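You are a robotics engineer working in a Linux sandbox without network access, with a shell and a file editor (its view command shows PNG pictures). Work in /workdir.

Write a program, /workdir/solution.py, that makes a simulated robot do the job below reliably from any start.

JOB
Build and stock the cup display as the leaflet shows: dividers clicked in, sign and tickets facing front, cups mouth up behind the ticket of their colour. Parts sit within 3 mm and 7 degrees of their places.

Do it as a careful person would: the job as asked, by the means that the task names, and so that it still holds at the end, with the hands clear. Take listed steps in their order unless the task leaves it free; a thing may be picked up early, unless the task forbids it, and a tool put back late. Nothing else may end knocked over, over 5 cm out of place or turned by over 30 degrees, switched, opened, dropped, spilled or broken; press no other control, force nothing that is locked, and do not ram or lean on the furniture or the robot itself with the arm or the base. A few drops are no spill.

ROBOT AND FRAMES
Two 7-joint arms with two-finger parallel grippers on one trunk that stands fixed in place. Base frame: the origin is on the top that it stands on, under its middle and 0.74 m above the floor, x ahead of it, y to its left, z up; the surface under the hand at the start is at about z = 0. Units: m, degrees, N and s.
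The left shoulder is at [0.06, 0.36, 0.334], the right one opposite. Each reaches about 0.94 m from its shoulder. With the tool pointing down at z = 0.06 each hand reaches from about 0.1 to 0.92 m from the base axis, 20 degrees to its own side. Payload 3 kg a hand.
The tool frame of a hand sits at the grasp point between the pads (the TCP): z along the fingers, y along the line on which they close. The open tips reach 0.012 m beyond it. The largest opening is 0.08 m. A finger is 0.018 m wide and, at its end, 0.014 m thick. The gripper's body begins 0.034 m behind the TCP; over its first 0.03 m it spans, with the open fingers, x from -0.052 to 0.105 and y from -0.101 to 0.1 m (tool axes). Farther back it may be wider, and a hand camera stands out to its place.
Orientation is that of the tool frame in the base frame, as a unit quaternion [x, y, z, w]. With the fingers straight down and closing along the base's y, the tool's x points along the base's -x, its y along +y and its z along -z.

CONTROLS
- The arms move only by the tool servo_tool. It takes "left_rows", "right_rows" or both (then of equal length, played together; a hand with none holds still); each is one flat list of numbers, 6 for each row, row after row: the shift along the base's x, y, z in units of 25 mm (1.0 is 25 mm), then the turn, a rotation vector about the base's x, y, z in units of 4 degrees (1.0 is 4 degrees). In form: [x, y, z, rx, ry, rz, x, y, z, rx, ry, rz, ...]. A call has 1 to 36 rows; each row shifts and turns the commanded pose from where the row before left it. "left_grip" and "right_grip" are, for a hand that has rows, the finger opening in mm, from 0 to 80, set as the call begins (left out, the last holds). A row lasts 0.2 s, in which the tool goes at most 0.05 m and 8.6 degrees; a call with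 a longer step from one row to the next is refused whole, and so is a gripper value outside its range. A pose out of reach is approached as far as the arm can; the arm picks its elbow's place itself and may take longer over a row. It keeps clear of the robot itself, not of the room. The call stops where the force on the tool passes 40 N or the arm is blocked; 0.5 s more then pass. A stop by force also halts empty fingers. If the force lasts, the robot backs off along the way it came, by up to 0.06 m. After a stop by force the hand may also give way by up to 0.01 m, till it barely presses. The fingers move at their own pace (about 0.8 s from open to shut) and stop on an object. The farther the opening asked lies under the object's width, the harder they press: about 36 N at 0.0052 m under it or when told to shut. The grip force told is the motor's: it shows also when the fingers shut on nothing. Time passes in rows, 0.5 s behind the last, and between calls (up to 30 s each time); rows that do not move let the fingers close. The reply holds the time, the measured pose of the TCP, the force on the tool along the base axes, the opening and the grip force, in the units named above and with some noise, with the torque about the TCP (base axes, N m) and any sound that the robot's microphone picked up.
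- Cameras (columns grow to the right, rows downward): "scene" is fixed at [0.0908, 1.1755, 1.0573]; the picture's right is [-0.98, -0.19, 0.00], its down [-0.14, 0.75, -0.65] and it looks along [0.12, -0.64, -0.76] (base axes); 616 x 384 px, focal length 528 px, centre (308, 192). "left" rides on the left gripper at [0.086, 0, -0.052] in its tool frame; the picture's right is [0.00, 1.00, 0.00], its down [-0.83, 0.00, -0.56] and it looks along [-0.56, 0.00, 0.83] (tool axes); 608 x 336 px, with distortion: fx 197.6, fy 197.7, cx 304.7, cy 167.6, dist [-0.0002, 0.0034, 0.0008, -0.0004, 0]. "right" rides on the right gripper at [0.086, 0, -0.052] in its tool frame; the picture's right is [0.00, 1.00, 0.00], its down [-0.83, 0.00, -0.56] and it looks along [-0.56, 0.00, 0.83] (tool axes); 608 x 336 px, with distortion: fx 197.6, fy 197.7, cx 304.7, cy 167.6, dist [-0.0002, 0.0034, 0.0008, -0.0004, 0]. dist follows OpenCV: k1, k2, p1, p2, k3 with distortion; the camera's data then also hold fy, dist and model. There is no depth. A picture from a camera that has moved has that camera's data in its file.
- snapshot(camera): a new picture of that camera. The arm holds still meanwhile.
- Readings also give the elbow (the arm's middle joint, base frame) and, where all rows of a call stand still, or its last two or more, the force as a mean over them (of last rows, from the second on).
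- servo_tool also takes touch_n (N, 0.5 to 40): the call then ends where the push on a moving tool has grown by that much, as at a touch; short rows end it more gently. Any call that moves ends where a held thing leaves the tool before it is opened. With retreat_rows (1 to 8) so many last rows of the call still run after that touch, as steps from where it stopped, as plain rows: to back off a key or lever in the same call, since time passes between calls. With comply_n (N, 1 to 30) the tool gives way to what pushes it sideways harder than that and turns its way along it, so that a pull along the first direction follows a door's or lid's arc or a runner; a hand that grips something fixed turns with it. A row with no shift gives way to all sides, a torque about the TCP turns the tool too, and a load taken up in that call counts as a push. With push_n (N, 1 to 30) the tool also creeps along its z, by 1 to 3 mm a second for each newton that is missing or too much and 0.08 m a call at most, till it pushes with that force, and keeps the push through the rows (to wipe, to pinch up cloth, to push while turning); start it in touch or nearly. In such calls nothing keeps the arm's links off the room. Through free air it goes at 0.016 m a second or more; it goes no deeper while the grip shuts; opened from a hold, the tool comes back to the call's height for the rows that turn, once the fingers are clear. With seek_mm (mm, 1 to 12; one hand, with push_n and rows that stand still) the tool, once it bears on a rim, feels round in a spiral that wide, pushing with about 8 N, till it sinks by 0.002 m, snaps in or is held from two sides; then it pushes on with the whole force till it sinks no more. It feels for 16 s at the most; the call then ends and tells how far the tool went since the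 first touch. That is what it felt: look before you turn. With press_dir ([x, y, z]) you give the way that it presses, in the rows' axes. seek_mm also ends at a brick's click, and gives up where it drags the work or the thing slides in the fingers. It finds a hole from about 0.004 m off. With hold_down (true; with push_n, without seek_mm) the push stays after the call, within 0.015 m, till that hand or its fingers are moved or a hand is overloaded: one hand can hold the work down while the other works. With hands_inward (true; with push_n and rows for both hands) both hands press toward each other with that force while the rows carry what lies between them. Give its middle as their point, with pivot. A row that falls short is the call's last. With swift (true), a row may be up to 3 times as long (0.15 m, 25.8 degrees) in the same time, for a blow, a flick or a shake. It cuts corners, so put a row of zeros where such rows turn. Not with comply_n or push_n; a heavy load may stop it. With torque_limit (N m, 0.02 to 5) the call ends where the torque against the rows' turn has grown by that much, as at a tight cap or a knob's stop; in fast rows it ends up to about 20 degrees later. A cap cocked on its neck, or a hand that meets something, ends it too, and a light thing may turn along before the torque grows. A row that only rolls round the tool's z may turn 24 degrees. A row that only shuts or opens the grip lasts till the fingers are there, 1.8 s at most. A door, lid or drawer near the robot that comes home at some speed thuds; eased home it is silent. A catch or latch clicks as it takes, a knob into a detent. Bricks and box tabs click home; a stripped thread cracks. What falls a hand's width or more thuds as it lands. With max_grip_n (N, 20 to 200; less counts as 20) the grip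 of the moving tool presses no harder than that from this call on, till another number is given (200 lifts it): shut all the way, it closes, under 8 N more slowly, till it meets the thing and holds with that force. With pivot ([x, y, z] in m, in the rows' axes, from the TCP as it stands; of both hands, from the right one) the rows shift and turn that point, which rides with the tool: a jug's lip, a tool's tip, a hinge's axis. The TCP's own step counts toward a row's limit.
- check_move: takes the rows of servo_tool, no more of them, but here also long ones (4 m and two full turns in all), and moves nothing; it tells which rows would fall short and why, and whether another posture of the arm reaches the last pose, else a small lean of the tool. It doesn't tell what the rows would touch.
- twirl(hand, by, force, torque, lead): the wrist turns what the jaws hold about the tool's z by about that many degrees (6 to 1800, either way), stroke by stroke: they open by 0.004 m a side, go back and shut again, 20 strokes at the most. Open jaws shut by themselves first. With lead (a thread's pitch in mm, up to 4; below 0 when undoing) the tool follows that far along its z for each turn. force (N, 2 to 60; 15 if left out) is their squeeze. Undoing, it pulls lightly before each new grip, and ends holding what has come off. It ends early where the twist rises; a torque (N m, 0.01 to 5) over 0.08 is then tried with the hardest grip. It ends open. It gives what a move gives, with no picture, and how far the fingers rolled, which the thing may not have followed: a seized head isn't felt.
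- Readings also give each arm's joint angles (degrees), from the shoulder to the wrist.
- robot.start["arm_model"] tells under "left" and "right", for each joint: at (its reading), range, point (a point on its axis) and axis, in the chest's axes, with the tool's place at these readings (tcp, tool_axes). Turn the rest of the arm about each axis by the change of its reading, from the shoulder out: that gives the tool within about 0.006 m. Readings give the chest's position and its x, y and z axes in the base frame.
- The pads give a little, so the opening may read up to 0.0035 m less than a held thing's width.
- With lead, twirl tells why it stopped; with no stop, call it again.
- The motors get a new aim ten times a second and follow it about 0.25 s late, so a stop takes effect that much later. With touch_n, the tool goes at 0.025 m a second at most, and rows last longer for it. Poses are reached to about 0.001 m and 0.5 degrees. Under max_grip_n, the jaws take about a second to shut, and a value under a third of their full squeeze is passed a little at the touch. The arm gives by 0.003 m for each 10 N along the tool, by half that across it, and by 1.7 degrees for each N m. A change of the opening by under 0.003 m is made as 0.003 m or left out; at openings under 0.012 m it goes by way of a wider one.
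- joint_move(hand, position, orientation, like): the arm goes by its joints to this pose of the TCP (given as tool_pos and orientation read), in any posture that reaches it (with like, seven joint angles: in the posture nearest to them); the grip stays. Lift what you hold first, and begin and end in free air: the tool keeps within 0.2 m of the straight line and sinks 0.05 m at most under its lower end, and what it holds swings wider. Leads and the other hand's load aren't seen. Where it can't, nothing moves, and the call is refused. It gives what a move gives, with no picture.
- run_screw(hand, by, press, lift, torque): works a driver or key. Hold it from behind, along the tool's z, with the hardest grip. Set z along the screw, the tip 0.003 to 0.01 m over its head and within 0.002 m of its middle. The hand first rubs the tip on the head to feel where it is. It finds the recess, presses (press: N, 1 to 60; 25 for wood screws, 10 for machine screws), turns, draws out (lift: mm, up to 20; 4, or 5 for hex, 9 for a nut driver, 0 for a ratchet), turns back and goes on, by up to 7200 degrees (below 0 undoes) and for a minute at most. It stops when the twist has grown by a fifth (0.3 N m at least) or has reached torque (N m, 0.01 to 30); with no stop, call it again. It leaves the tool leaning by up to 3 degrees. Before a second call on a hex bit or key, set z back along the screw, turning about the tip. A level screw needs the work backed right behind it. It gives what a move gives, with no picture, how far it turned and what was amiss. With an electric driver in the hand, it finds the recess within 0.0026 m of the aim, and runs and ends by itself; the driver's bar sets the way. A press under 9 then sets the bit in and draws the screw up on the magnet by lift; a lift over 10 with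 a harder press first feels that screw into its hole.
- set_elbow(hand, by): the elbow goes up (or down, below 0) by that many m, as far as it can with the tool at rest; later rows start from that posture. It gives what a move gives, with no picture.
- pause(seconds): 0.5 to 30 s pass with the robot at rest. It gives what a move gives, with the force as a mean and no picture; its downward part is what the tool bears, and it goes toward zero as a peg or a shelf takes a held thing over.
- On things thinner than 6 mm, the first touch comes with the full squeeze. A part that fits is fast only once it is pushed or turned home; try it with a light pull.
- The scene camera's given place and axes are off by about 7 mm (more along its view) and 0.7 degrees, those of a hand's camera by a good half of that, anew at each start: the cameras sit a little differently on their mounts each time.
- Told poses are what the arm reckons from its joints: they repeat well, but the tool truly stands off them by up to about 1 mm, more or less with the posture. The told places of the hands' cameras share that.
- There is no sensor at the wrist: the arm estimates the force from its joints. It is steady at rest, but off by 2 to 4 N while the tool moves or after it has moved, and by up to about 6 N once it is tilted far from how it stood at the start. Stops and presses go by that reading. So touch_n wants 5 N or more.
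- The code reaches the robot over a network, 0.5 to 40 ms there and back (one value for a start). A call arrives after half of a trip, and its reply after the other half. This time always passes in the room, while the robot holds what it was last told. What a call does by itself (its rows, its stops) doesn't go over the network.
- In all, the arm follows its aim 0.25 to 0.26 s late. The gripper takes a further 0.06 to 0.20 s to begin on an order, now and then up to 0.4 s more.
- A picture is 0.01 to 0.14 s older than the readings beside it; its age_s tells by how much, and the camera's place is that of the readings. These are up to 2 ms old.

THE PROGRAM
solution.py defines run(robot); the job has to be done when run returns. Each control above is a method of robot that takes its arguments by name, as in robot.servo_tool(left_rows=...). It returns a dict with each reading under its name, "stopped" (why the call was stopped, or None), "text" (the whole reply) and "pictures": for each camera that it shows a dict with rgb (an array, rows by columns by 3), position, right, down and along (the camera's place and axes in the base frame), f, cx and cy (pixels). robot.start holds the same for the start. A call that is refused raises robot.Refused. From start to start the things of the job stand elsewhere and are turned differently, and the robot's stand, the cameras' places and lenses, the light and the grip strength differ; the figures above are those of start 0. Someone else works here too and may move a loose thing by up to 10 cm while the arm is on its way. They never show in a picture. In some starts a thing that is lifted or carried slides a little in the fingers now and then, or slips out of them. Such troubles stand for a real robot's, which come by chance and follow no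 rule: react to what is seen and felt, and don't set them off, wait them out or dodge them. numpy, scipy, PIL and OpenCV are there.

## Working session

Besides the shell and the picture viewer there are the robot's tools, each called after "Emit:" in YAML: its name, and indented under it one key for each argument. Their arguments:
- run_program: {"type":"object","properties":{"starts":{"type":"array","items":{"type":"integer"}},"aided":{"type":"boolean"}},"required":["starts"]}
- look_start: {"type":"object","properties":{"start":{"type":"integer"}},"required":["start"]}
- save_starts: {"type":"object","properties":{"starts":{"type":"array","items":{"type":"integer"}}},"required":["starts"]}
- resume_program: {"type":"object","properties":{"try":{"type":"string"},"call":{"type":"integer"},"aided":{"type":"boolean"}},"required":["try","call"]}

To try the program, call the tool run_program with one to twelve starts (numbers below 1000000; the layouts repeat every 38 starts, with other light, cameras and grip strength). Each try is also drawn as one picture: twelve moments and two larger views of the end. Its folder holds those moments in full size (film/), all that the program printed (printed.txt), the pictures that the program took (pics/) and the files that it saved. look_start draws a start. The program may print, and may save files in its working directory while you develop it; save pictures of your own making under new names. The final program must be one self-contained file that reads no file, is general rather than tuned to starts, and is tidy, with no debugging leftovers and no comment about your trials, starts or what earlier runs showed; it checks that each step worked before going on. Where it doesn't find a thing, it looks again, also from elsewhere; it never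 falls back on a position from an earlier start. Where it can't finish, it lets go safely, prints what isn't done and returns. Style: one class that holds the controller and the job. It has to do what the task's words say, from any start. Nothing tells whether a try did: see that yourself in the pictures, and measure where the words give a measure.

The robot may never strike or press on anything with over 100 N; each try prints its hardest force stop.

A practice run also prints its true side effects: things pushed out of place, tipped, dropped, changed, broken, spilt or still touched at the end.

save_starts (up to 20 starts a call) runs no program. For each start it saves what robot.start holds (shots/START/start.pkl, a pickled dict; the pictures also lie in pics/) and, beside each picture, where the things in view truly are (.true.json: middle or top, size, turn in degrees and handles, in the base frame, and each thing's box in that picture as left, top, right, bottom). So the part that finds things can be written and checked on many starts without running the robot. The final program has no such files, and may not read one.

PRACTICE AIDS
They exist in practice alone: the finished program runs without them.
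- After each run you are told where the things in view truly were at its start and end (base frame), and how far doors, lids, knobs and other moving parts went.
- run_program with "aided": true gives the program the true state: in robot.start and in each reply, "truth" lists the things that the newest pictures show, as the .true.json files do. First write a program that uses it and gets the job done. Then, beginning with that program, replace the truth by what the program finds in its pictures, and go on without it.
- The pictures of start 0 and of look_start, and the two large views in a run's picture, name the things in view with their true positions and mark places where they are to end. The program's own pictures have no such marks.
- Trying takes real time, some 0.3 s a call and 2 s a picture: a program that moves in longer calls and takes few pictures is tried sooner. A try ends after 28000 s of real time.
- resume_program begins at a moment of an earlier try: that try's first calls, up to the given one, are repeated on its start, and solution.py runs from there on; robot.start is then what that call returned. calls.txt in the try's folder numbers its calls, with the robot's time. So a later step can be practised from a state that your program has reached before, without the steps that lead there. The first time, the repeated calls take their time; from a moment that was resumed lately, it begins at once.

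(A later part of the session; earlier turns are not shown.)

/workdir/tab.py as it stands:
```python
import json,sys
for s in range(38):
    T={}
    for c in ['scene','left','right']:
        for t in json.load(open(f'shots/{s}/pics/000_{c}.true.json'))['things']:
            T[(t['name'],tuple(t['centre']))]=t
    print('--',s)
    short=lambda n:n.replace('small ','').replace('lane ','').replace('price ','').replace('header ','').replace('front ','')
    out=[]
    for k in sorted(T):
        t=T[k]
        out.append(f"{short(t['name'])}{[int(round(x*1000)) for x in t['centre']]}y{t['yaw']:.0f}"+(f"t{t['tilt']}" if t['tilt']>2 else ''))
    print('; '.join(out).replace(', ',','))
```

View /workdir/tmp/m0.png

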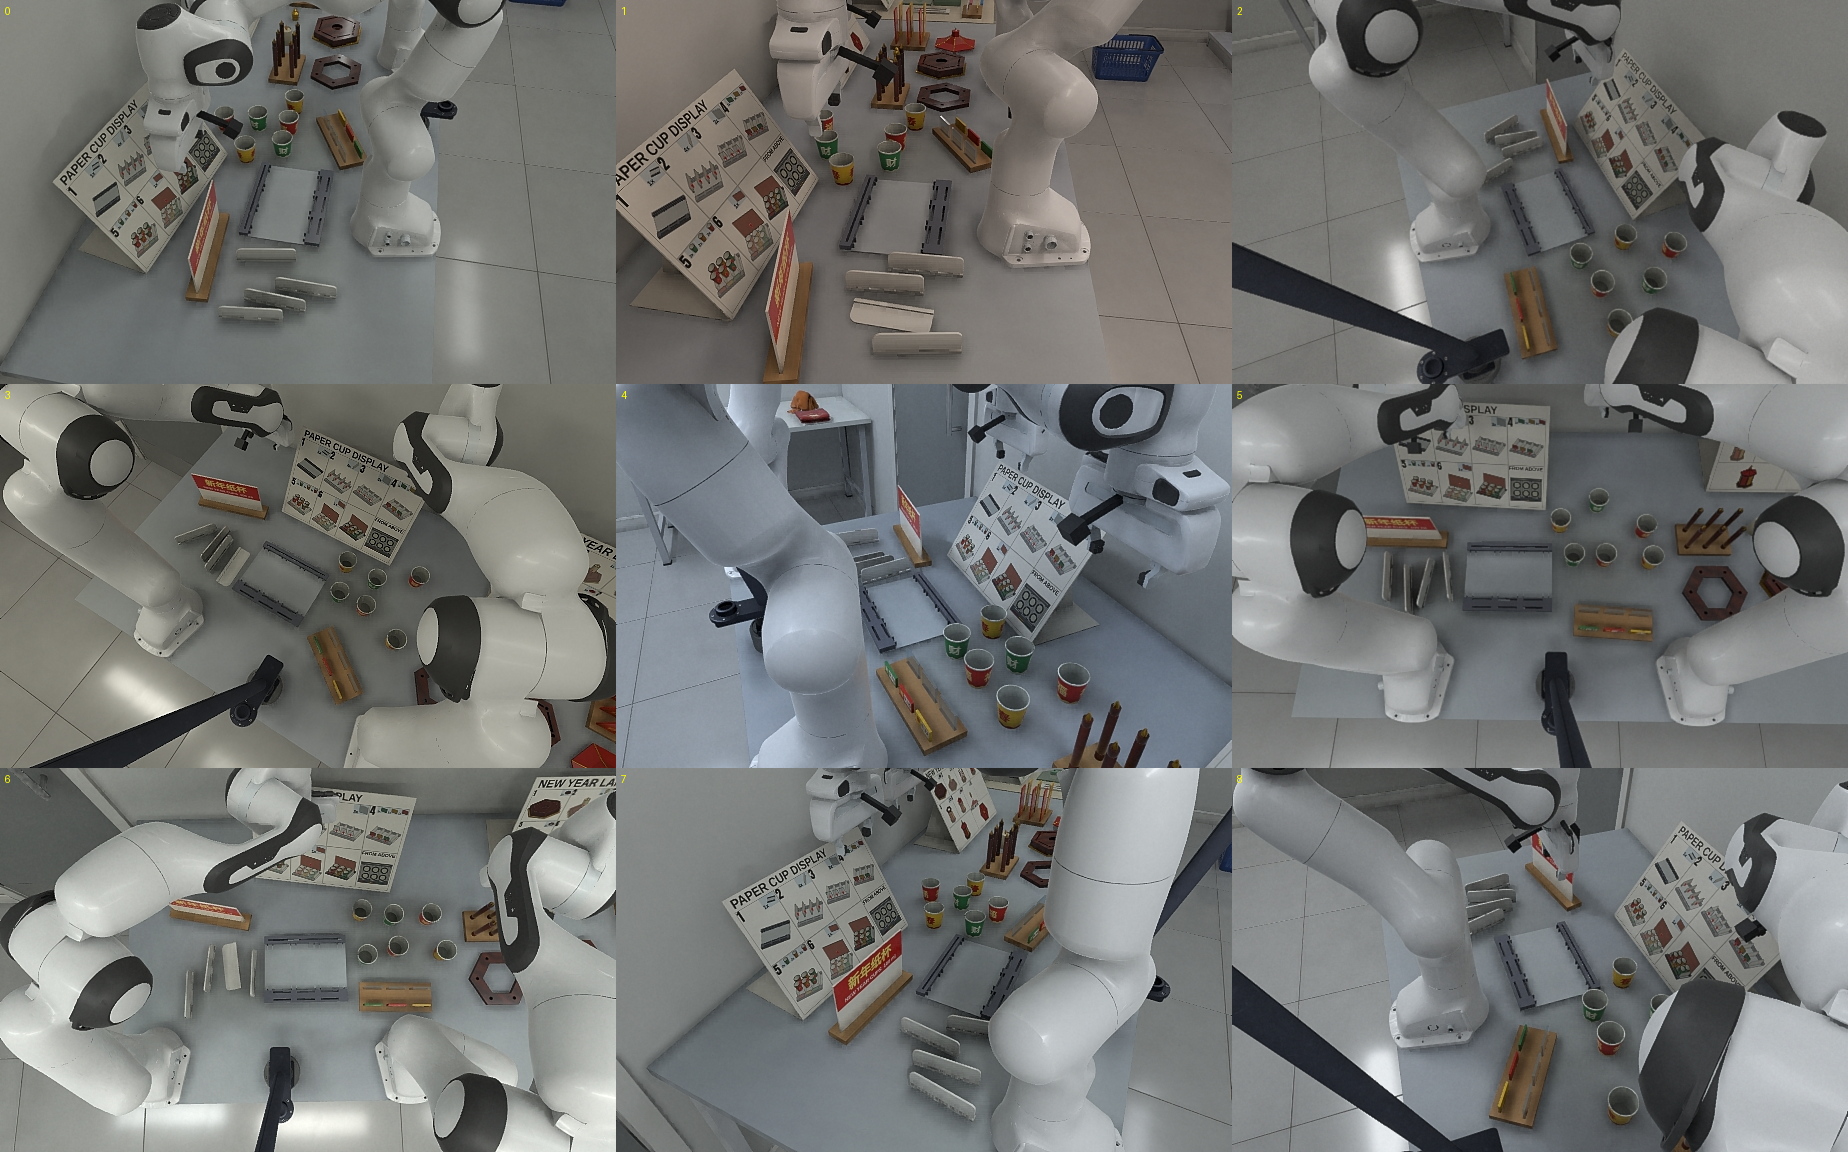

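View /workdir/tmp/m9.png

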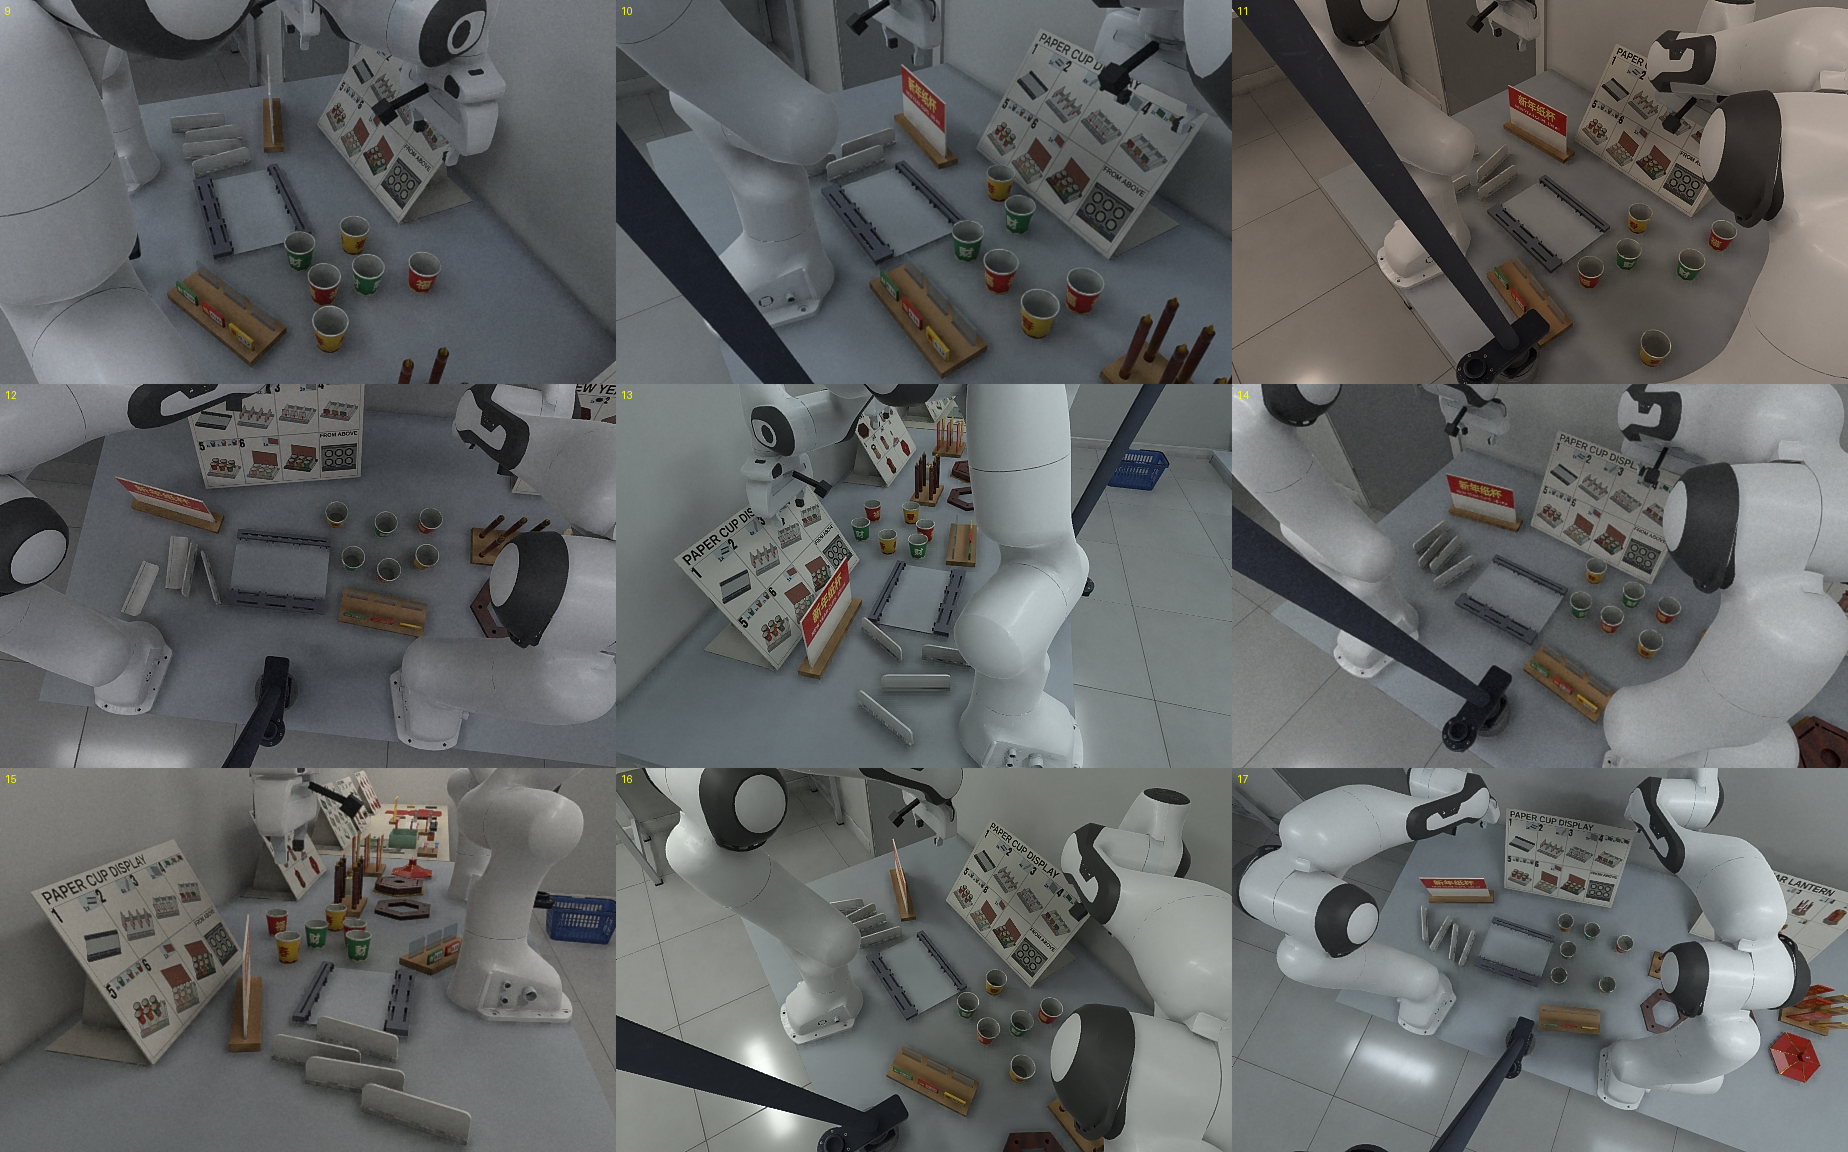

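View /workdir/tmp/m18.png

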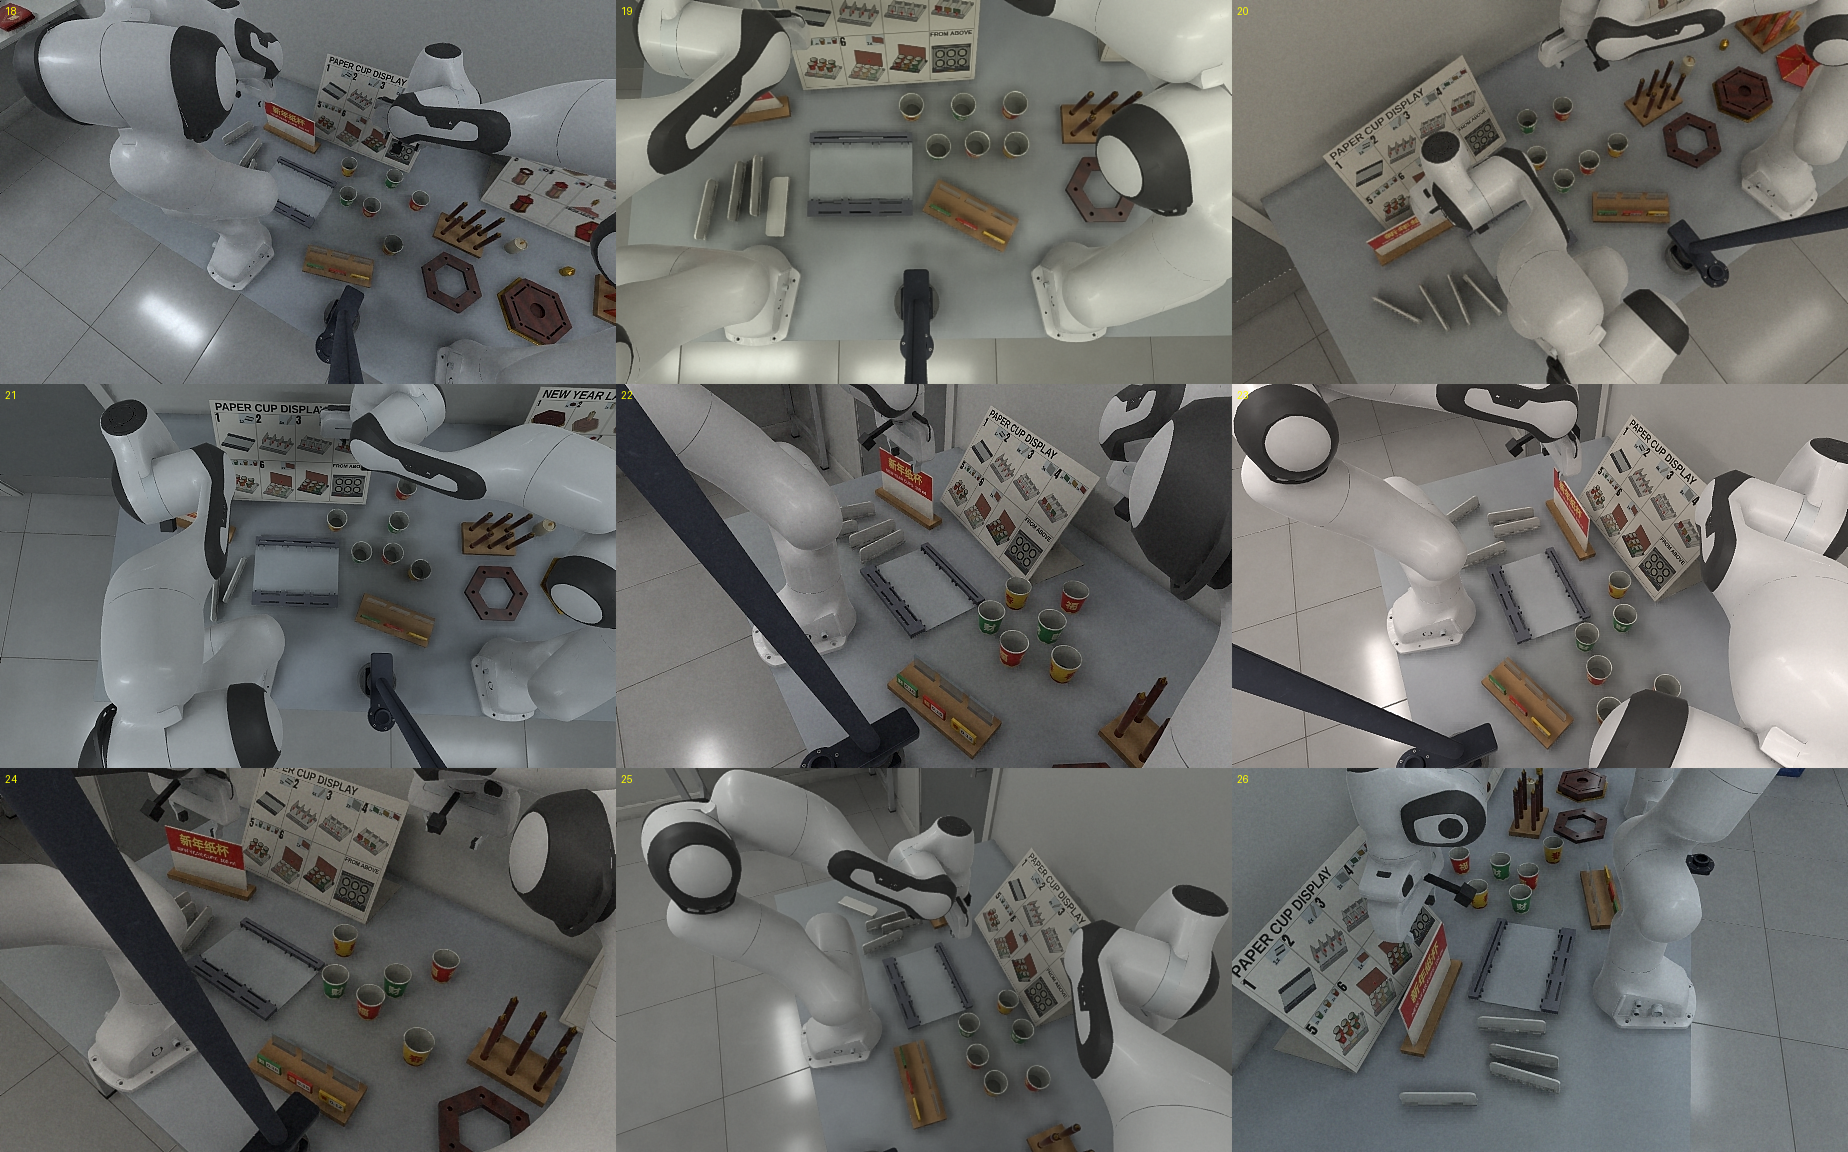

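View /workdir/tmp/m27.png

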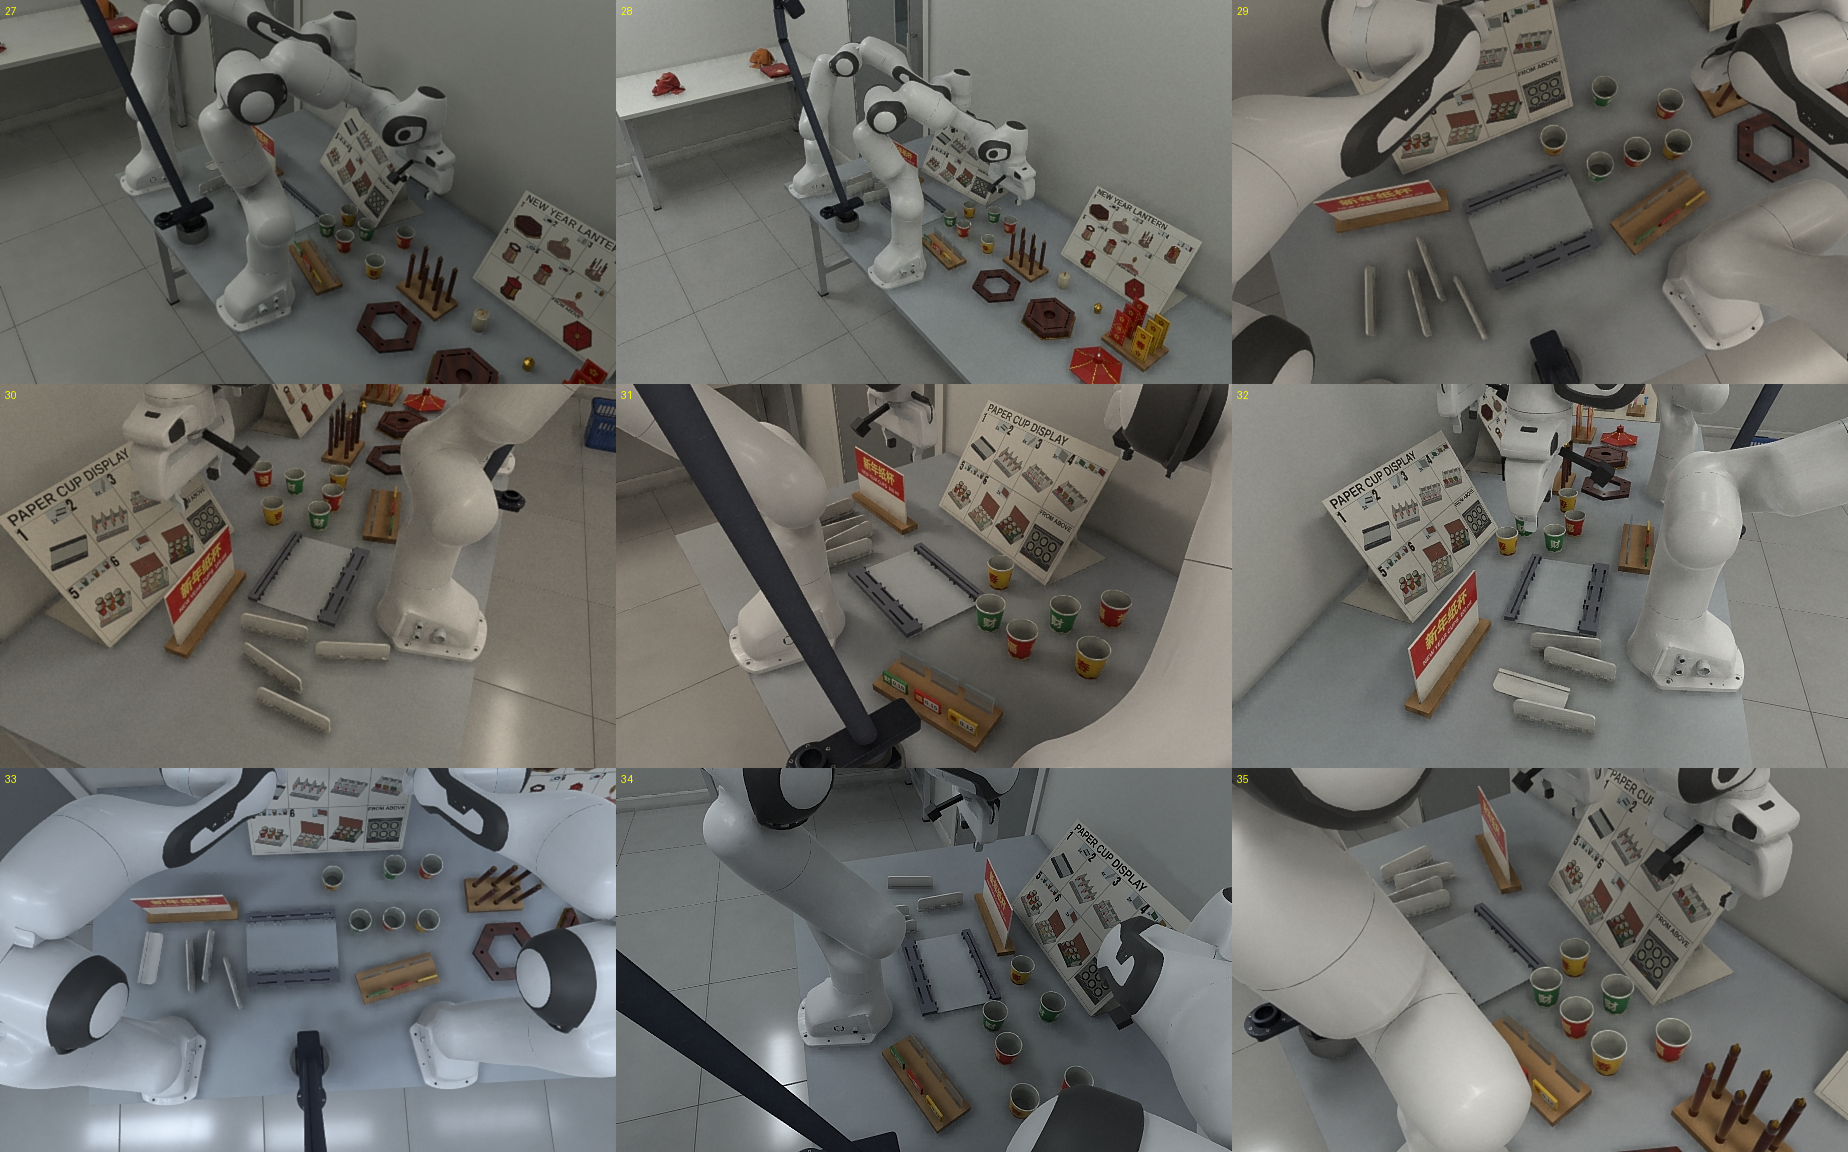

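```bash
cd /workdir; python3 tab.py | tail -36; python3 - <<'E'
import pickle
for s in range(38):
    d=pickle.load(open(f'/workdir/shots/{s}/start.pkl','rb'))
    p=d['pictures']
    print(s,[round(x,2) for x in d['left_tool_pos']],[round(x,2) for x in d['right_tool_pos']],p['scene']['position'].round(2),p['scene']['f'],p['scene']['rgb'].shape[:2],p['left']['f'],p['left']['rgb'].shape[:2],p['right']['f'],d['arm_model']['left']['point'][0][:2],d['chest position'][2])
E
```

```text
-- 20
stop[171,-37,30]y-125; stop[210,19,30]y-125; stop[249,74,30]y-125; green ticket[210,102,23]y-125; sign[448,555,80]y-93; divider[218,500,23]y-80; divider[241,555,23]y-99; divider[259,619,23]y-90; red ticket[171,46,23]y-125; green cup[350,148,30]y-40; green cup[560,127,30]y-56; red cup[356,58,30]y-88; red cup[537,19,30]y-103; yellow cup[354,-40,30]y-81; yellow cup[449,170,30]y-85; yellow ticket[132,-9,23]y-125
-- 21
stop[168,-126,30]y-108; stop[190,-61,30]y-108; stop[211,3,30]y-108; green ticket[166,18,23]y-108; sign[431,539,80]y-107; divider[214,455,23]y-89; divider[264,403,23]y-110; divider[278,509,23]y-92; red ticket[144,-46,23]y-108; green cup[350,48,30]y-40; green cup[444,-57,30]y-91; red cup[350,-40,30]y-90; red cup[551,-81,30]y-83; yellow cup[305,-116,30]y-96; yellow cup[444,119,30]y-85; yellow ticket[123,-111,23]y-108
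-- 22
stop[168,112,30]y-75; stop[185,46,30]y-75; stop[203,-19,30]y-75; green ticket[121,99,23]y-75; sign[438,634,80]y-80; divider[198,618,23]y-96; divider[284,497,23]y-82; divider[287,555,23]y-87; red ticket[139,34,23]y-75; green cup[357,145,30]y-41; green cup[448,57,30]y-4; red cup[343,56,30]y-93; red cup[554,93,30]y-172; yellow cup[403,-27,30]y-8; yellow cup[455,171,30]y-89; yellow ticket[157,-32,23]y-75
-- 23
stop[159,141,30]y-66; stop[186,79,30]y-66; stop[214,17,30]y-66; green ticket[115,122,23]y-66; sign[470,508,80]y-89; divider[201,497,23]y-84; divider[323,606,23]y-100; divider[324,557,23]y-96; red ticket[143,59,23]y-66; green cup[350,148,30]y-40; green cup[459,160,30]y75; red cup[338,62,30]y-91; red cup[455,-35,30]y-113; yellow cup[316,-33,30]y-68; yellow cup[496,254,30]y-92; yellow ticket[170,-3,23]y-66
-- 24
stop[162,130,30]y-84; stop[169,63,30]y-84; stop[176,-5,30]y-84; green ticket[115,125,23]y-84; sign[443,627,80]y-75; divider[267,564,23]y-85; divider[287,511,23]y-73; divider[288,609,23]y-87; red ticket[122,58,23]y-84; green cup[350,148,30]y-40; green cup[434,48,30]y-66; red cup[350,60,30]y-90; red cup[537,-10,30]y-122; yellow cup[316,-70,30]y-63; yellow cup[466,206,30]y-116; yellow ticket[129,-10,23]y-84
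-- 25
stop[192,92,30]y-94; stop[197,159,30]y-94; stop[203,227,30]y-94; green ticket[155,231,23]y-94; sign[414,741,80]y-87; divider[219,616,23]y-82; divider[253,696,23]y-88; divider[300,661,23]y-90; red ticket[149,163,23]y-94; green cup[350,248,30]y-40; green cup[477,181,30]y-71; red cup[334,160,30]y-84; red cup[450,55,30]y-113; yellow cup[346,82,30]y-86; yellow cup[483,275,30]y-98; yellow ticket[144,95,23]y-94
-- 26
stop[153,146,30]y-73; stop[173,81,30]y-73; stop[192,16,30]y-73; green ticket[107,132,23]y-73; sign[461,483,80]y-90; divider[229,613,23]y-95; divider[241,570,23]y-90; divider[282,507,23]y-83; red ticket[127,67,23]y-73; green cup[350,148,30]y-40; green cup[434,32,30]y-74; red cup[350,60,30]y-90; red cup[551,31,30]y-138; yellow cup[308,-70,30]y-26; yellow cup[463,152,30]y-97; yellow ticket[146,2,23]y-73
-- 27
stop[236,-420,30]y-102; stop[250,-354,30]y-102; stop[265,-287,30]y-102; green ticket[218,-277,23]y-102; sign[396,222,80]y-90; divider[184,174,23]y-88; divider[279,303,4]y-85t96; lantern post[441,-578,79]y90; red ticket[203,-344,23]y-102; green cup[350,-252,30]y-40; green cup[442,-340,30]y-65; red cup[350,-340,30]y-90; red cup[514,-437,30]y-99; yellow cup[353,-475,30]y-51; yellow cup[442,-252,30]y-90; yellow ticket[189,-410,23]y-102
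-- 28
stop[235,-443,30]y-94; stop[239,-375,30]y-94; stop[244,-308,30]y-94; green ticket[196,-305,23]y-94; sign[425,208,80]y-86; divider[178,204,23]y-89; divider[210,98,23]y-98; divider[296,150,23]y-93; red ticket[192,-372,23]y-94; green cup[350,-252,30]y-40; green cup[517,-340,30]y-59; red cup[350,-340,30]y-90; red cup[521,-431,30]y-78; yellow cup[365,-472,30]y-70; yellow cup[458,-249,30]y-91; yellow ticket[187,-440,23]y-94
-- 29
stop[222,-267,30]y-77; stop[238,-333,30]y-77; stop[253,-399,30]y-77; green ticket[176,-278,23]y-77; sign[441,198,80]y-101; divider[182,113,23]y-84; divider[233,205,23]y-94; divider[288,162,23]y-89; red ticket[191,-344,23]y-77; green cup[350,-252,30]y-40; green cup[514,-339,30]y-64; red cup[350,-340,30]y-90; red cup[427,-461,30]y-43; yellow cup[331,-430,30]y-107; yellow cup[447,-185,30]y-91; yellow ticket[206,-410,23]y-77
-- 30
stop[244,-14,30]y-79; green ticket[171,110,23]y-79; holder[456,509,9]y-90; sign[454,509,80]y-90; divider[140,505,23]y-71; divider[196,660,23]y-95; divider[267,596,23]y-105; divider[302,511,23]y-83; red ticket[184,43,23]y-79; green cup[350,148,30]y-40; green cup[470,28,30]y-62; red cup[346,61,30]y-90; red cup[569,28,30]y-145; yellow cup[364,-37,30]y-84; yellow cup[467,173,30]y-117; yellow ticket[197,-23,23]y-79
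-- 31
stop[155,127,30]y-71; stop[177,63,30]y-71; stop[199,-1,30]y-71; green ticket[110,112,23]y-71; sign[404,651,80]y-87; divider[220,509,23]y-93; divider[260,564,23]y-80; divider[267,608,23]y-94; red ticket[132,48,23]y-71; green cup[350,148,30]y-40; green cup[463,63,30]y-77; red cup[350,60,30]y-90; red cup[555,17,30]y-122; yellow cup[419,-44,30]y156; yellow cup[454,236,30]y-81; yellow ticket[154,-17,23]y-71
-- 32
stop[156,69,30]y-89; stop[157,1,30]y-89; green ticket[108,68,23]y-89; sign[455,491,80]y-97; divider[216,449,23]y-97; divider[240,572,23]y-91; divider[251,406,23]y-84; divider[294,516,4]y84t96; red ticket[109,0,23]y-89; green cup[350,48,30]y-40; green cup[444,-6,30]y-69; red cup[311,-41,30]y-83; red cup[455,-150,30]y-146; yellow cup[354,-169,30]y-85; yellow cup[466,91,30]y-81; yellow ticket[111,-68,23]y-89
-- 33
stop[205,-173,30]y-76; stop[221,-240,30]y-76; stop[237,-306,30]y-76; green ticket[159,-185,23]y-76; sign[406,295,80]y-91; divider[209,191,23]y-75; divider[260,301,23]y-88; divider[284,253,23]y-98; red ticket[175,-251,23]y-76; green cup[350,-152,30]y-40; green cup[495,-255,30]y-52; red cup[350,-240,30]y-90; red cup[491,-354,30]y-102; yellow cup[342,-329,30]y-75; yellow cup[473,-88,30]y-115; yellow ticket[191,-317,23]y-76
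-- 34
stop[158,222,30]y-70; stop[181,158,30]y-70; stop[205,94,30]y-70; green ticket[113,205,23]y-70; sign[470,568,80]y-94; divider[174,665,23]y-95; divider[182,591,23]y-85; divider[345,676,23]y-89; red ticket[136,141,23]y-70; green cup[350,248,30]y-40; green cup[489,240,30]y151; red cup[348,162,30]y-89; red cup[455,52,30]y-145; yellow cup[334,44,30]y-174; yellow cup[466,362,30]y-53; yellow ticket[160,77,23]y-70
-- 35
stop[254,-187,30]y-84; stop[261,-254,30]y-84; stop[269,-322,30]y-84; sign[510,280,80]y-106; divider[274,219,23]y-99; divider[284,262,23]y-88; divider[321,383,23]y-80; divider[333,309,23]y-101; red ticket[214,-259,23]y-84; green cup[350,-152,30]y-40; green cup[442,-240,30]y-65; red cup[350,-240,30]y-90; red cup[448,-370,30]y-103; yellow cup[347,-328,30]y-58; yellow cup[440,-120,30]y-90; yellow ticket[221,-327,23]y-84
-- 36
stop[231,-175,30]y-85; stop[237,-243,30]y-85; stop[243,-311,30]y-85; green ticket[183,-180,23]y-85; sign[445,332,80]y-87; divider[168,178,23]y-89; divider[224,255,23]y-71; divider[295,318,23]y-88; red ticket[189,-247,23]y-85; green cup[350,-152,30]y-40; green cup[458,-212,30]y-67; red cup[350,-240,30]y-90; red cup[464,-334,30]y-100; yellow cup[333,-370,30]y-76; yellow cup[463,-102,30]y-83; yellow ticket[195,-315,23]y-85
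-- 37
stop[241,-313,30]y-93; stop[245,-245,30]y-93; stop[248,-177,30]y-93; green ticket[200,-174,23]y-93; sign[447,322,80]y-112; divider[200,198,23]y-82; divider[273,314,23]y-85; divider[281,258,23]y-106; red ticket[197,-242,23]y-93; green cup[335,-152,30]y-43; green cup[446,-263,30]y-67; red cup[350,-240,30]y-90; red cup[454,-359,30]y-114; yellow cup[344,-348,30]y-83; yellow cup[458,-65,30]y-75; yellow ticket[193,-310,23]y-93
0 [0.44, 0.51, 0.35] [0.56, 0.04, 0.34] [0.09 1.18 1.06] 527.5 (384, 616) 197.6 (336, 608) 197.6 [0.06, 0.36] 0.334
1 [0.37, 0.5, 0.33] [0.48, 0.08, 0.27] [0.15 1.14 0.67] 499.1 (384, 616) 197.6 (336, 608) 197.6 [0.06, 0.36] 0.3341
2 [0.46, 0.49, 0.34] [0.58, 0.03, 0.25] [ 0.07 -0.21  0.91] 370.4 (384, 616) 197.6 (336, 608) 197.6 [0.06, 0.36] 0.3342
3 [0.57, 0.35, 0.26] [0.61, -0.13, 0.34] [-0.   -0.14  1.05] 339.5 (384, 616) 197.6 (336, 608) 197.6 [0.06, 0.36] 0.3341
4 [0.58, -0.0, 0.33] [0.45, -0.46, 0.35] [ 0.01 -0.81  0.65] 439.4 (384, 616) 197.6 (336, 608) 197.6 [0.06, 0.36] 0.334
5 [0.57, 0.32, 0.27] [0.59, -0.15, 0.33] [-0.06  0.03  1.07] 394.7 (384, 616) 197.6 (336, 608) 197.6 [0.06, 0.36] 0.334
6 [0.59, -0.05, 0.29] [0.41, -0.53, 0.35] [ 0.13 -0.08  1.1 ] 368.7 (384, 616) 197.6 (336, 608) 197.6 [0.06, 0.36] 0.334
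7 [0.56, 0.09, 0.34] [0.69, -0.36, 0.24] [0.07 0.77 0.72] 416.5 (384, 616) 197.6 (336, 608) 197.6 [0.06, 0.36] 0.3339
8 [0.34, 0.51, 0.25] [0.61, 0.11, 0.27] [ 0.06 -0.26  0.8 ] 428.3 (384, 616) 197.6 (336, 608) 197.6 [0.06, 0.36] 0.3341
9 [0.48, 0.34, 0.29] [0.55, -0.12, 0.29] [ 0.15 -0.66  0.72] 491.1 (384, 616) 197.6 (336, 608) 197.6 [0.06, 0.36] 0.3341
10 [0.39, 0.52, 0.29] [0.51, 0.08, 0.33] [-0.07 -0.29  0.67] 513.5 (384, 616) 197.6 (336, 608) 197.6 [0.06, 0.36] 0.3339
11 [0.42, 0.51, 0.35] [0.54, 0.04, 0.28] [-0.19 -0.31  0.88] 449.4 (384, 616) 197.6 (336, 608) 197.6 [0.06, 0.36] 0.334
12 [0.58, 0.11, 0.34] [0.56, -0.42, 0.25] [ 0.01 -0.08  1.1 ] 438.8 (384, 616) 197.6 (336, 608) 197.6 [0.06, 0.36] 0.3339
13 [0.59, 0.08, 0.25] [0.54, -0.41, 0.31] [0.1  0.79 0.7 ] 394.8 (384, 616) 197.6 (336, 608) 197.6 [0.06, 0.36] 0.3341
14 [0.55, 0.39, 0.29] [0.58, -0.12, 0.33] [-0.19 -0.26  0.92] 391.6 (384, 616) 197.6 (336, 608) 197.6 [0.06, 0.36] 0.3339
15 [0.4, 0.54, 0.3] [0.56, 0.11, 0.34] [0.18 1.28 0.45] 499.4 (384, 616) 197.6 (336, 608) 197.6 [0.06, 0.36] 0.3339
16 [0.44, 0.5, 0.33] [0.62, 0.07, 0.3] [ 0.   -0.2   0.91] 365.3 (384, 616) 197.6 (336, 608) 197.6 [0.06, 0.36] 0.3341
17 [0.55, 0.35, 0.32] [0.67, -0.18, 0.35] [ 0.01 -0.06  1.12] 316.9 (384, 616) 197.6 (336, 608) 197.6 [0.06, 0.36] 0.334
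18 [0.41, 0.55, 0.24] [0.48, 0.06, 0.24] [-0.1   0.03  0.89] 274.1 (384, 616) 197.6 (336, 608) 197.6 [0.06, 0.36] 0.3344
19 [0.46, 0.27, 0.31] [0.65, -0.1, 0.31] [ 0.09 -0.    1.05] 448.1 (384, 616) 197.6 (336, 608) 197.6 [0.06, 0.36] 0.334
20 [0.36, 0.43, 0.28] [0.52, 0.01, 0.31] [-0.07  0.53  1.39] 527.5 (384, 616) 197.6 (336, 608) 197.6 [0.06, 0.36] 0.3341
21 [0.39, 0.47, 0.32] [0.55, 0.08, 0.28] [0.07 0.18 1.11] 389.5 (384, 616) 197.6 (336, 608) 197.6 [0.06, 0.36] 0.3341
22 [0.36, 0.49, 0.25] [0.58, 0.01, 0.28] [-0.11 -0.31  0.76] 443.3 (384, 616) 197.6 (336, 608) 197.6 [0.06, 0.36] 0.3338
23 [0.39, 0.46, 0.32] [0.59, 0.03, 0.31] [ 0.07 -0.23  0.93] 412.1 (384, 616) 197.6 (336, 608) 197.6 [0.06, 0.36] 0.334
24 [0.3, 0.45, 0.33] [0.59, 0.06, 0.31] [-0.23 -0.23  0.83] 496.5 (384, 616) 197.6 (336, 608) 197.6 [0.06, 0.36] 0.3342
25 [0.37, 0.46, 0.24] [0.55, 0.09, 0.34] [ 0.09 -0.09  0.96] 369.4 (384, 616) 197.6 (336, 608) 197.6 [0.06, 0.36] 0.3341
26 [0.44, 0.47, 0.27] [0.54, 0.05, 0.34] [0.12 0.98 0.84] 453.2 (384, 616) 197.6 (336, 608) 197.6 [0.06, 0.36] 0.3341
27 [0.57, -0.03, 0.33] [0.46, -0.49, 0.29] [-0.47 -1.23  1.16] 527.5 (384, 616) 197.6 (336, 608) 197.6 [0.06, 0.36] 0.334
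28 [0.56, -0.04, 0.28] [0.4, -0.53, 0.28] [-0.78 -1.64  1.34] 527.5 (384, 616) 197.6 (336, 608) 197.6 [0.06, 0.36] 0.3341
29 [0.52, 0.01, 0.35] [0.32, -0.47, 0.32] [0.03 0.02 1.09] 512.5 (384, 616) 197.6 (336, 608) 197.6 [0.06, 0.36] 0.3339
30 [0.41, 0.53, 0.33] [0.55, 0.1, 0.32] [0.02 1.02 0.73] 446.9 (384, 616) 197.6 (336, 608) 197.6 [0.06, 0.36] 0.3339
31 [0.35, 0.44, 0.27] [0.63, 0.07, 0.3] [-0.16 -0.38  0.68] 494.6 (384, 616) 197.6 (336, 608) 197.6 [0.06, 0.36] 0.334
32 [0.3, 0.42, 0.33] [0.55, 0.08, 0.34] [0.17 1.01 0.66] 438.5 (384, 616) 197.6 (336, 608) 197.6 [0.06, 0.36] 0.3338
33 [0.57, 0.12, 0.32] [0.57, -0.32, 0.27] [0.07 0.01 1.13] 423.4 (384, 616) 197.6 (336, 608) 197.6 [0.06, 0.36] 0.334
34 [0.37, 0.56, 0.32] [0.53, 0.04, 0.25] [ 0.05 -0.24  0.86] 427.1 (384, 616) 197.6 (336, 608) 197.6 [0.06, 0.36] 0.3339
35 [0.55, 0.08, 0.24] [0.49, -0.33, 0.31] [-0.03 -0.68  0.75] 527.5 (384, 616) 197.6 (336, 608) 197.6 [0.06, 0.36] 0.3341
36 [0.64, 0.18, 0.33] [0.47, -0.3, 0.28] [-0.01 -0.1   1.03] 323.8 (384, 616) 197.6 (336, 608) 197.6 [0.06, 0.36] 0.3341
37 [0.51, 0.15, 0.35] [0.56, -0.3, 0.26] [ 0.08 -0.11  1.1 ] 422.0 (384, 616) 197.6 (336, 608) 197.6 [0.06, 0.36] 0.334
```

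```bash
cd /workdir
cat > base.py <<'E'
import numpy as np, json, pickle
from scipy.spatial.transform import Rotation as Rot
DOWN=Rot.from_quat([0,1,0,0])
def rz(a): return Rot.from_euler('z',a,degrees=True)
def ry(a): return Rot.from_euler('y',a,degrees=True)
def rx(a): return Rot.from_euler('x',a,degrees=True)
CAM=np.array([0.086,0,-0.052]); ALONG=np.array([-0.56,0,0.828])
class B:
    def __init__(s,robot):
        s.r=robot; s.st=robot.start
    def pose(s,h): return np.array(s.st[h+'_tool_pos']),Rot.from_quat(s.st[h+'_orientation'])
    def go(s,h,p,R,grip=None,step=0.045,**kw):
        p0,R0=s.pose(h); d=np.array(p)-p0; rv=(R*R0.inv()).as_rotvec(degrees=True)
        n=int(max(1,np.ceil(np.linalg.norm(d)/step),np.ceil(np.linalg.norm(rv)/8)))
        row=list(d/n/0.025)+list(rv/n/4)
        a={h+'_rows':[float(x) for x in row*n]}
        if grip is not None: a[h+'_grip']=grip
        s.st=s.r.servo_tool(**a,**kw)
        p1,R1=s.pose(h)
        print(h,'go',np.round(p,4),'err',np.round((p1-p)*1000,1),round(np.degrees((R1*R.inv()).magnitude()),1),s.st['stopped'],'q',s.st[h+'_joint angles'],'F',s.st[h+'_ft_force'],'w',s.st[h+'_width'],list(s.st.get('pictures',{})))
        return s.st
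    def look(s,h,target,dist,R):
        c=np.array(target)-R.apply(ALONG)*dist
        return s.go(h,c-R.apply(CAM),R)
E
cat > ex1.py <<'E'
def run(robot):
    b=B(robot)
    print(robot.start.get('truth'))
    print([m for m in dir(robot) if not m.startswith('_')])
    R=ry(-15)*DOWN
    st=b.look('left',[0.6,0.2,0.13],0.3,R)
    print(st['text']); print(st.keys()); print(st.get('truth'))
    for y in (0.33,0.23,0.13):
        for (x,z) in ((0.63,0.17),(0.57,0.07)):
            st=b.look('left',[x,y,z],0.17,R)
            if 'left' not in st.get('pictures',{}): st=robot.snapshot(camera='left')
    b.go('left',[0.4,0.2,0.3],DOWN)
    st=b.look('left',[0.3,0.13,0.0],0.22,ry(20)*DOWN)
    if 'left' not in st.get('pictures',{}): st=robot.snapshot(camera='left')
    print(st.get('truth'))
E
cat base.py ex1.py > solution.py
```

```text
(no output)
```

Emit:
run_program:
  starts: [5]
  aided: true

```text
start 5: the program ran to its end; ended at 14 s after 16 calls; force stops 0; side effects: none; picture: runs/004_start5/film.png
truly, at the start (base frame, m): front stop middle [0.194, -0.091, 0.03], turned -94.0 degrees; red price ticket middle [0.142, -0.156, 0.023], turned -94.0 degrees; small red cup middle [0.35, -0.14, 0.03], turned -90.0 degrees; small red cup middle [0.441, -0.258, 0.03], turned -81.0 degrees; front stop middle [0.19, -0.159, 0.03], turned -94.0 degrees; yellow price ticket middle [0.138, -0.224, 0.023], turned -94.0 degrees; small yellow cup middle [0.345, -0.269, 0.03], turned -48.0 degrees; small yellow cup middle [0.457, -0.015, 0.03], turned 94.0 degrees; front stop middle [0.186, -0.227, 0.03], turned -94.0 degrees; green price ticket middle [0.146, -0.088, 0.023], turned -94.0 degrees; small green cup middle [0.35, -0.052, 0.03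], turned -40.0 degrees; small green cup middle [0.524, -0.126, 0.03], turned -95.0 degrees; header sign middle [0.406, 0.435, 0.08], turned -91.0 degrees; lane divider middle [0.291, 0.3, 0.023], turned -79.0 degrees; lane divider middle [0.271, 0.359, 0.023], turned -98.0 degrees; lane divider middle [0.253, 0.406, 0.023], turned -82.0 degrees
truly, at the end (base frame, m): front stop middle [0.194, -0.091, 0.03], turned -94.0 degrees; red price ticket middle [0.142, -0.156, 0.023], turned -94.0 degrees; small red cup middle [0.35, -0.14, 0.03], turned -90.0 degrees; small red cup middle [0.441, -0.258, 0.03], turned -81.0 degrees; front stop middle [0.19, -0.159, 0.03], turned -94.0 degrees; yellow price ticket middle [0.138, -0.224, 0.023], turned -94.0 degrees; small yellow cup middle [0.345, -0.269, 0.03], turned -48.0 degrees; small yellow cup middle [0.457, -0.015, 0.03], turned 94.0 degrees; front stop middle [0.186, -0.227, 0.03], turned -94.0 degrees; green price ticket middle [0.146, -0.088, 0.023], turned -94.0 degrees; small green cup middle [0.35, -0.052, 0.03], turned -40.0 degrees; small green cup middle [0.524, -0.126, 0.03], turned -95.0 degrees; header sign middle [0.406, 0.435, 0.08], turned -91.0 degrees; lane divider middle [0.291, 0.3, 0.023], turned -79.0 degrees; lane divider middle [0.271, 0.359, 0.023], turned -98.0 degrees; lane divider middle [0.253, 0.406, 0.023], turned -82.0 degrees
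, 152.0, 4.2, 56.6, 21.4] F [-0.1, 0.8, -1.6] w 0.0802 []
left go [0.3096 0.13   0.135 ] err [ 0.1  0.  -0.4] 0.3 None q [25.8, -4.5, 12.7, 155.9, 18.3, 46.2, 23.6] F [-0.9, 3.8, 0.1] w 0.0802 []
[{'name': 'front stop', 'centre': [0.194, -0.091, 0.03], 'size': [0.052, 0.005, 0.05], 'yaw': -94.0, 'tilt': 0, 'foot_top_z': [0.005, 0.055]}, {'name': 'red price ticket', 'centre': [0.142, -0.156, 0.023], 'size': [0.052, 0.005, 0.036], 'yaw': -94.0, 'tilt': 0, 'foot_top_z': [0.005, 0.041]}, {'name': 'small red cup', 'centre': [0.35, -0.14, 0.03], 'size': [0.058, 0.058, 0.06], 'yaw': -90.0, 'tilt': 0, 'foot_top_z': [0.0, 0.06]}, {'name': 'small red cup', 'centre': [0.441, -0.258, 0.03], 'size': [0.058, 0.058, 0.06], 'yaw': -81.0, 'tilt': 0, 'foot_top_z': [0.0, 0.06]}, {'name': 'front stop', 'centre': [0.19, -0.159, 0.03], 'size': [0.052, 0.005, 0.05], 'yaw': -94.0, 'tilt': 0, 'foot_top_z': [0.005, 0.055]}, {'name': 'yellow price ticket', 'centre': [0.138, -0.224, 0.023], 'size': [0.052, 0.005, 0.036], 'yaw': -94.0, 'tilt': 0, 'foot_top_z': [0.005, 0.041]}, {'name': 'small yellow cup', 'centre': [0.345, -0.269, 0.03], 'size': [0.058, 0.058, 0.06], 'yaw': -48.0, 'tilt': 0, 'foot_top_z': [0.0, 0.06]}, {'name': 'small yellow cup', 'centre': [0.457, -0.015, 0.03], 'size': [0.058, 0.058, 0.06], 'yaw': 94.0, 'tilt': 0, 'foot_top_z': [0.0, 0.06]}, {'name': 'front stop', 'centre': [0.186, -0.227, 0.03], 'size': [0.052, 0.005, 0.05], 'yaw': -94.0, 'tilt': 0, 'foot_top_z': [0.005, 0.055]}, {'name': 'green price ticket', 'centre': [0.146, -0.088, 0.023], 'size': [0.052, 0.005, 0.036], 'yaw': -94.0, 'tilt': 0, 'foot_top_z': [0.005, 0.041]}, {'name': 'small green cup', 'centre': [0.35, -0.052, 0.03], 'size': [0.058, 0.058, 0.06], 'yaw': -40.0, 'tilt': 0, 'foot_top_z': [0.0, 0.06]}, {'name': 'small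 green cup', 'centre': [0.524, -0.126, 0.03], 'size': [0.058, 0.058, 0.06], 'yaw': -95.0, 'tilt': 0, 'foot_top_z': [0.0, 0.06]}, {'name': 'header sign', 'centre': [0.406, 0.435, 0.08], 'size': [0.22, 0.004, 0.15], 'yaw': -91.0, 'tilt': 2, 'foot_top_z': [0.005, 0.155]}, {'name': 'lane divider', 'centre': [0.291, 0.3, 0.023], 'size': [0.012, 0.14, 0.046], 'yaw': -79.0, 'tilt': 0, 'foot_top_z': [0.0, 0.046]}, {'name': 'lane divider', 'centre': [0.271, 0.359, 0.023], 'size': [0.012, 0.14, 0.046], 'yaw': -98.0, 'tilt': 0, 'foot_top_z': [0.0, 0.046]}, {'name': 'lane divider', 'centre': [0.253, 0.406, 0.023], 'size': [0.012, 0.14, 0.046], 'yaw': -82.0, 'tilt': 0, 'foot_top_z': [0.0, 0.046]}]
```

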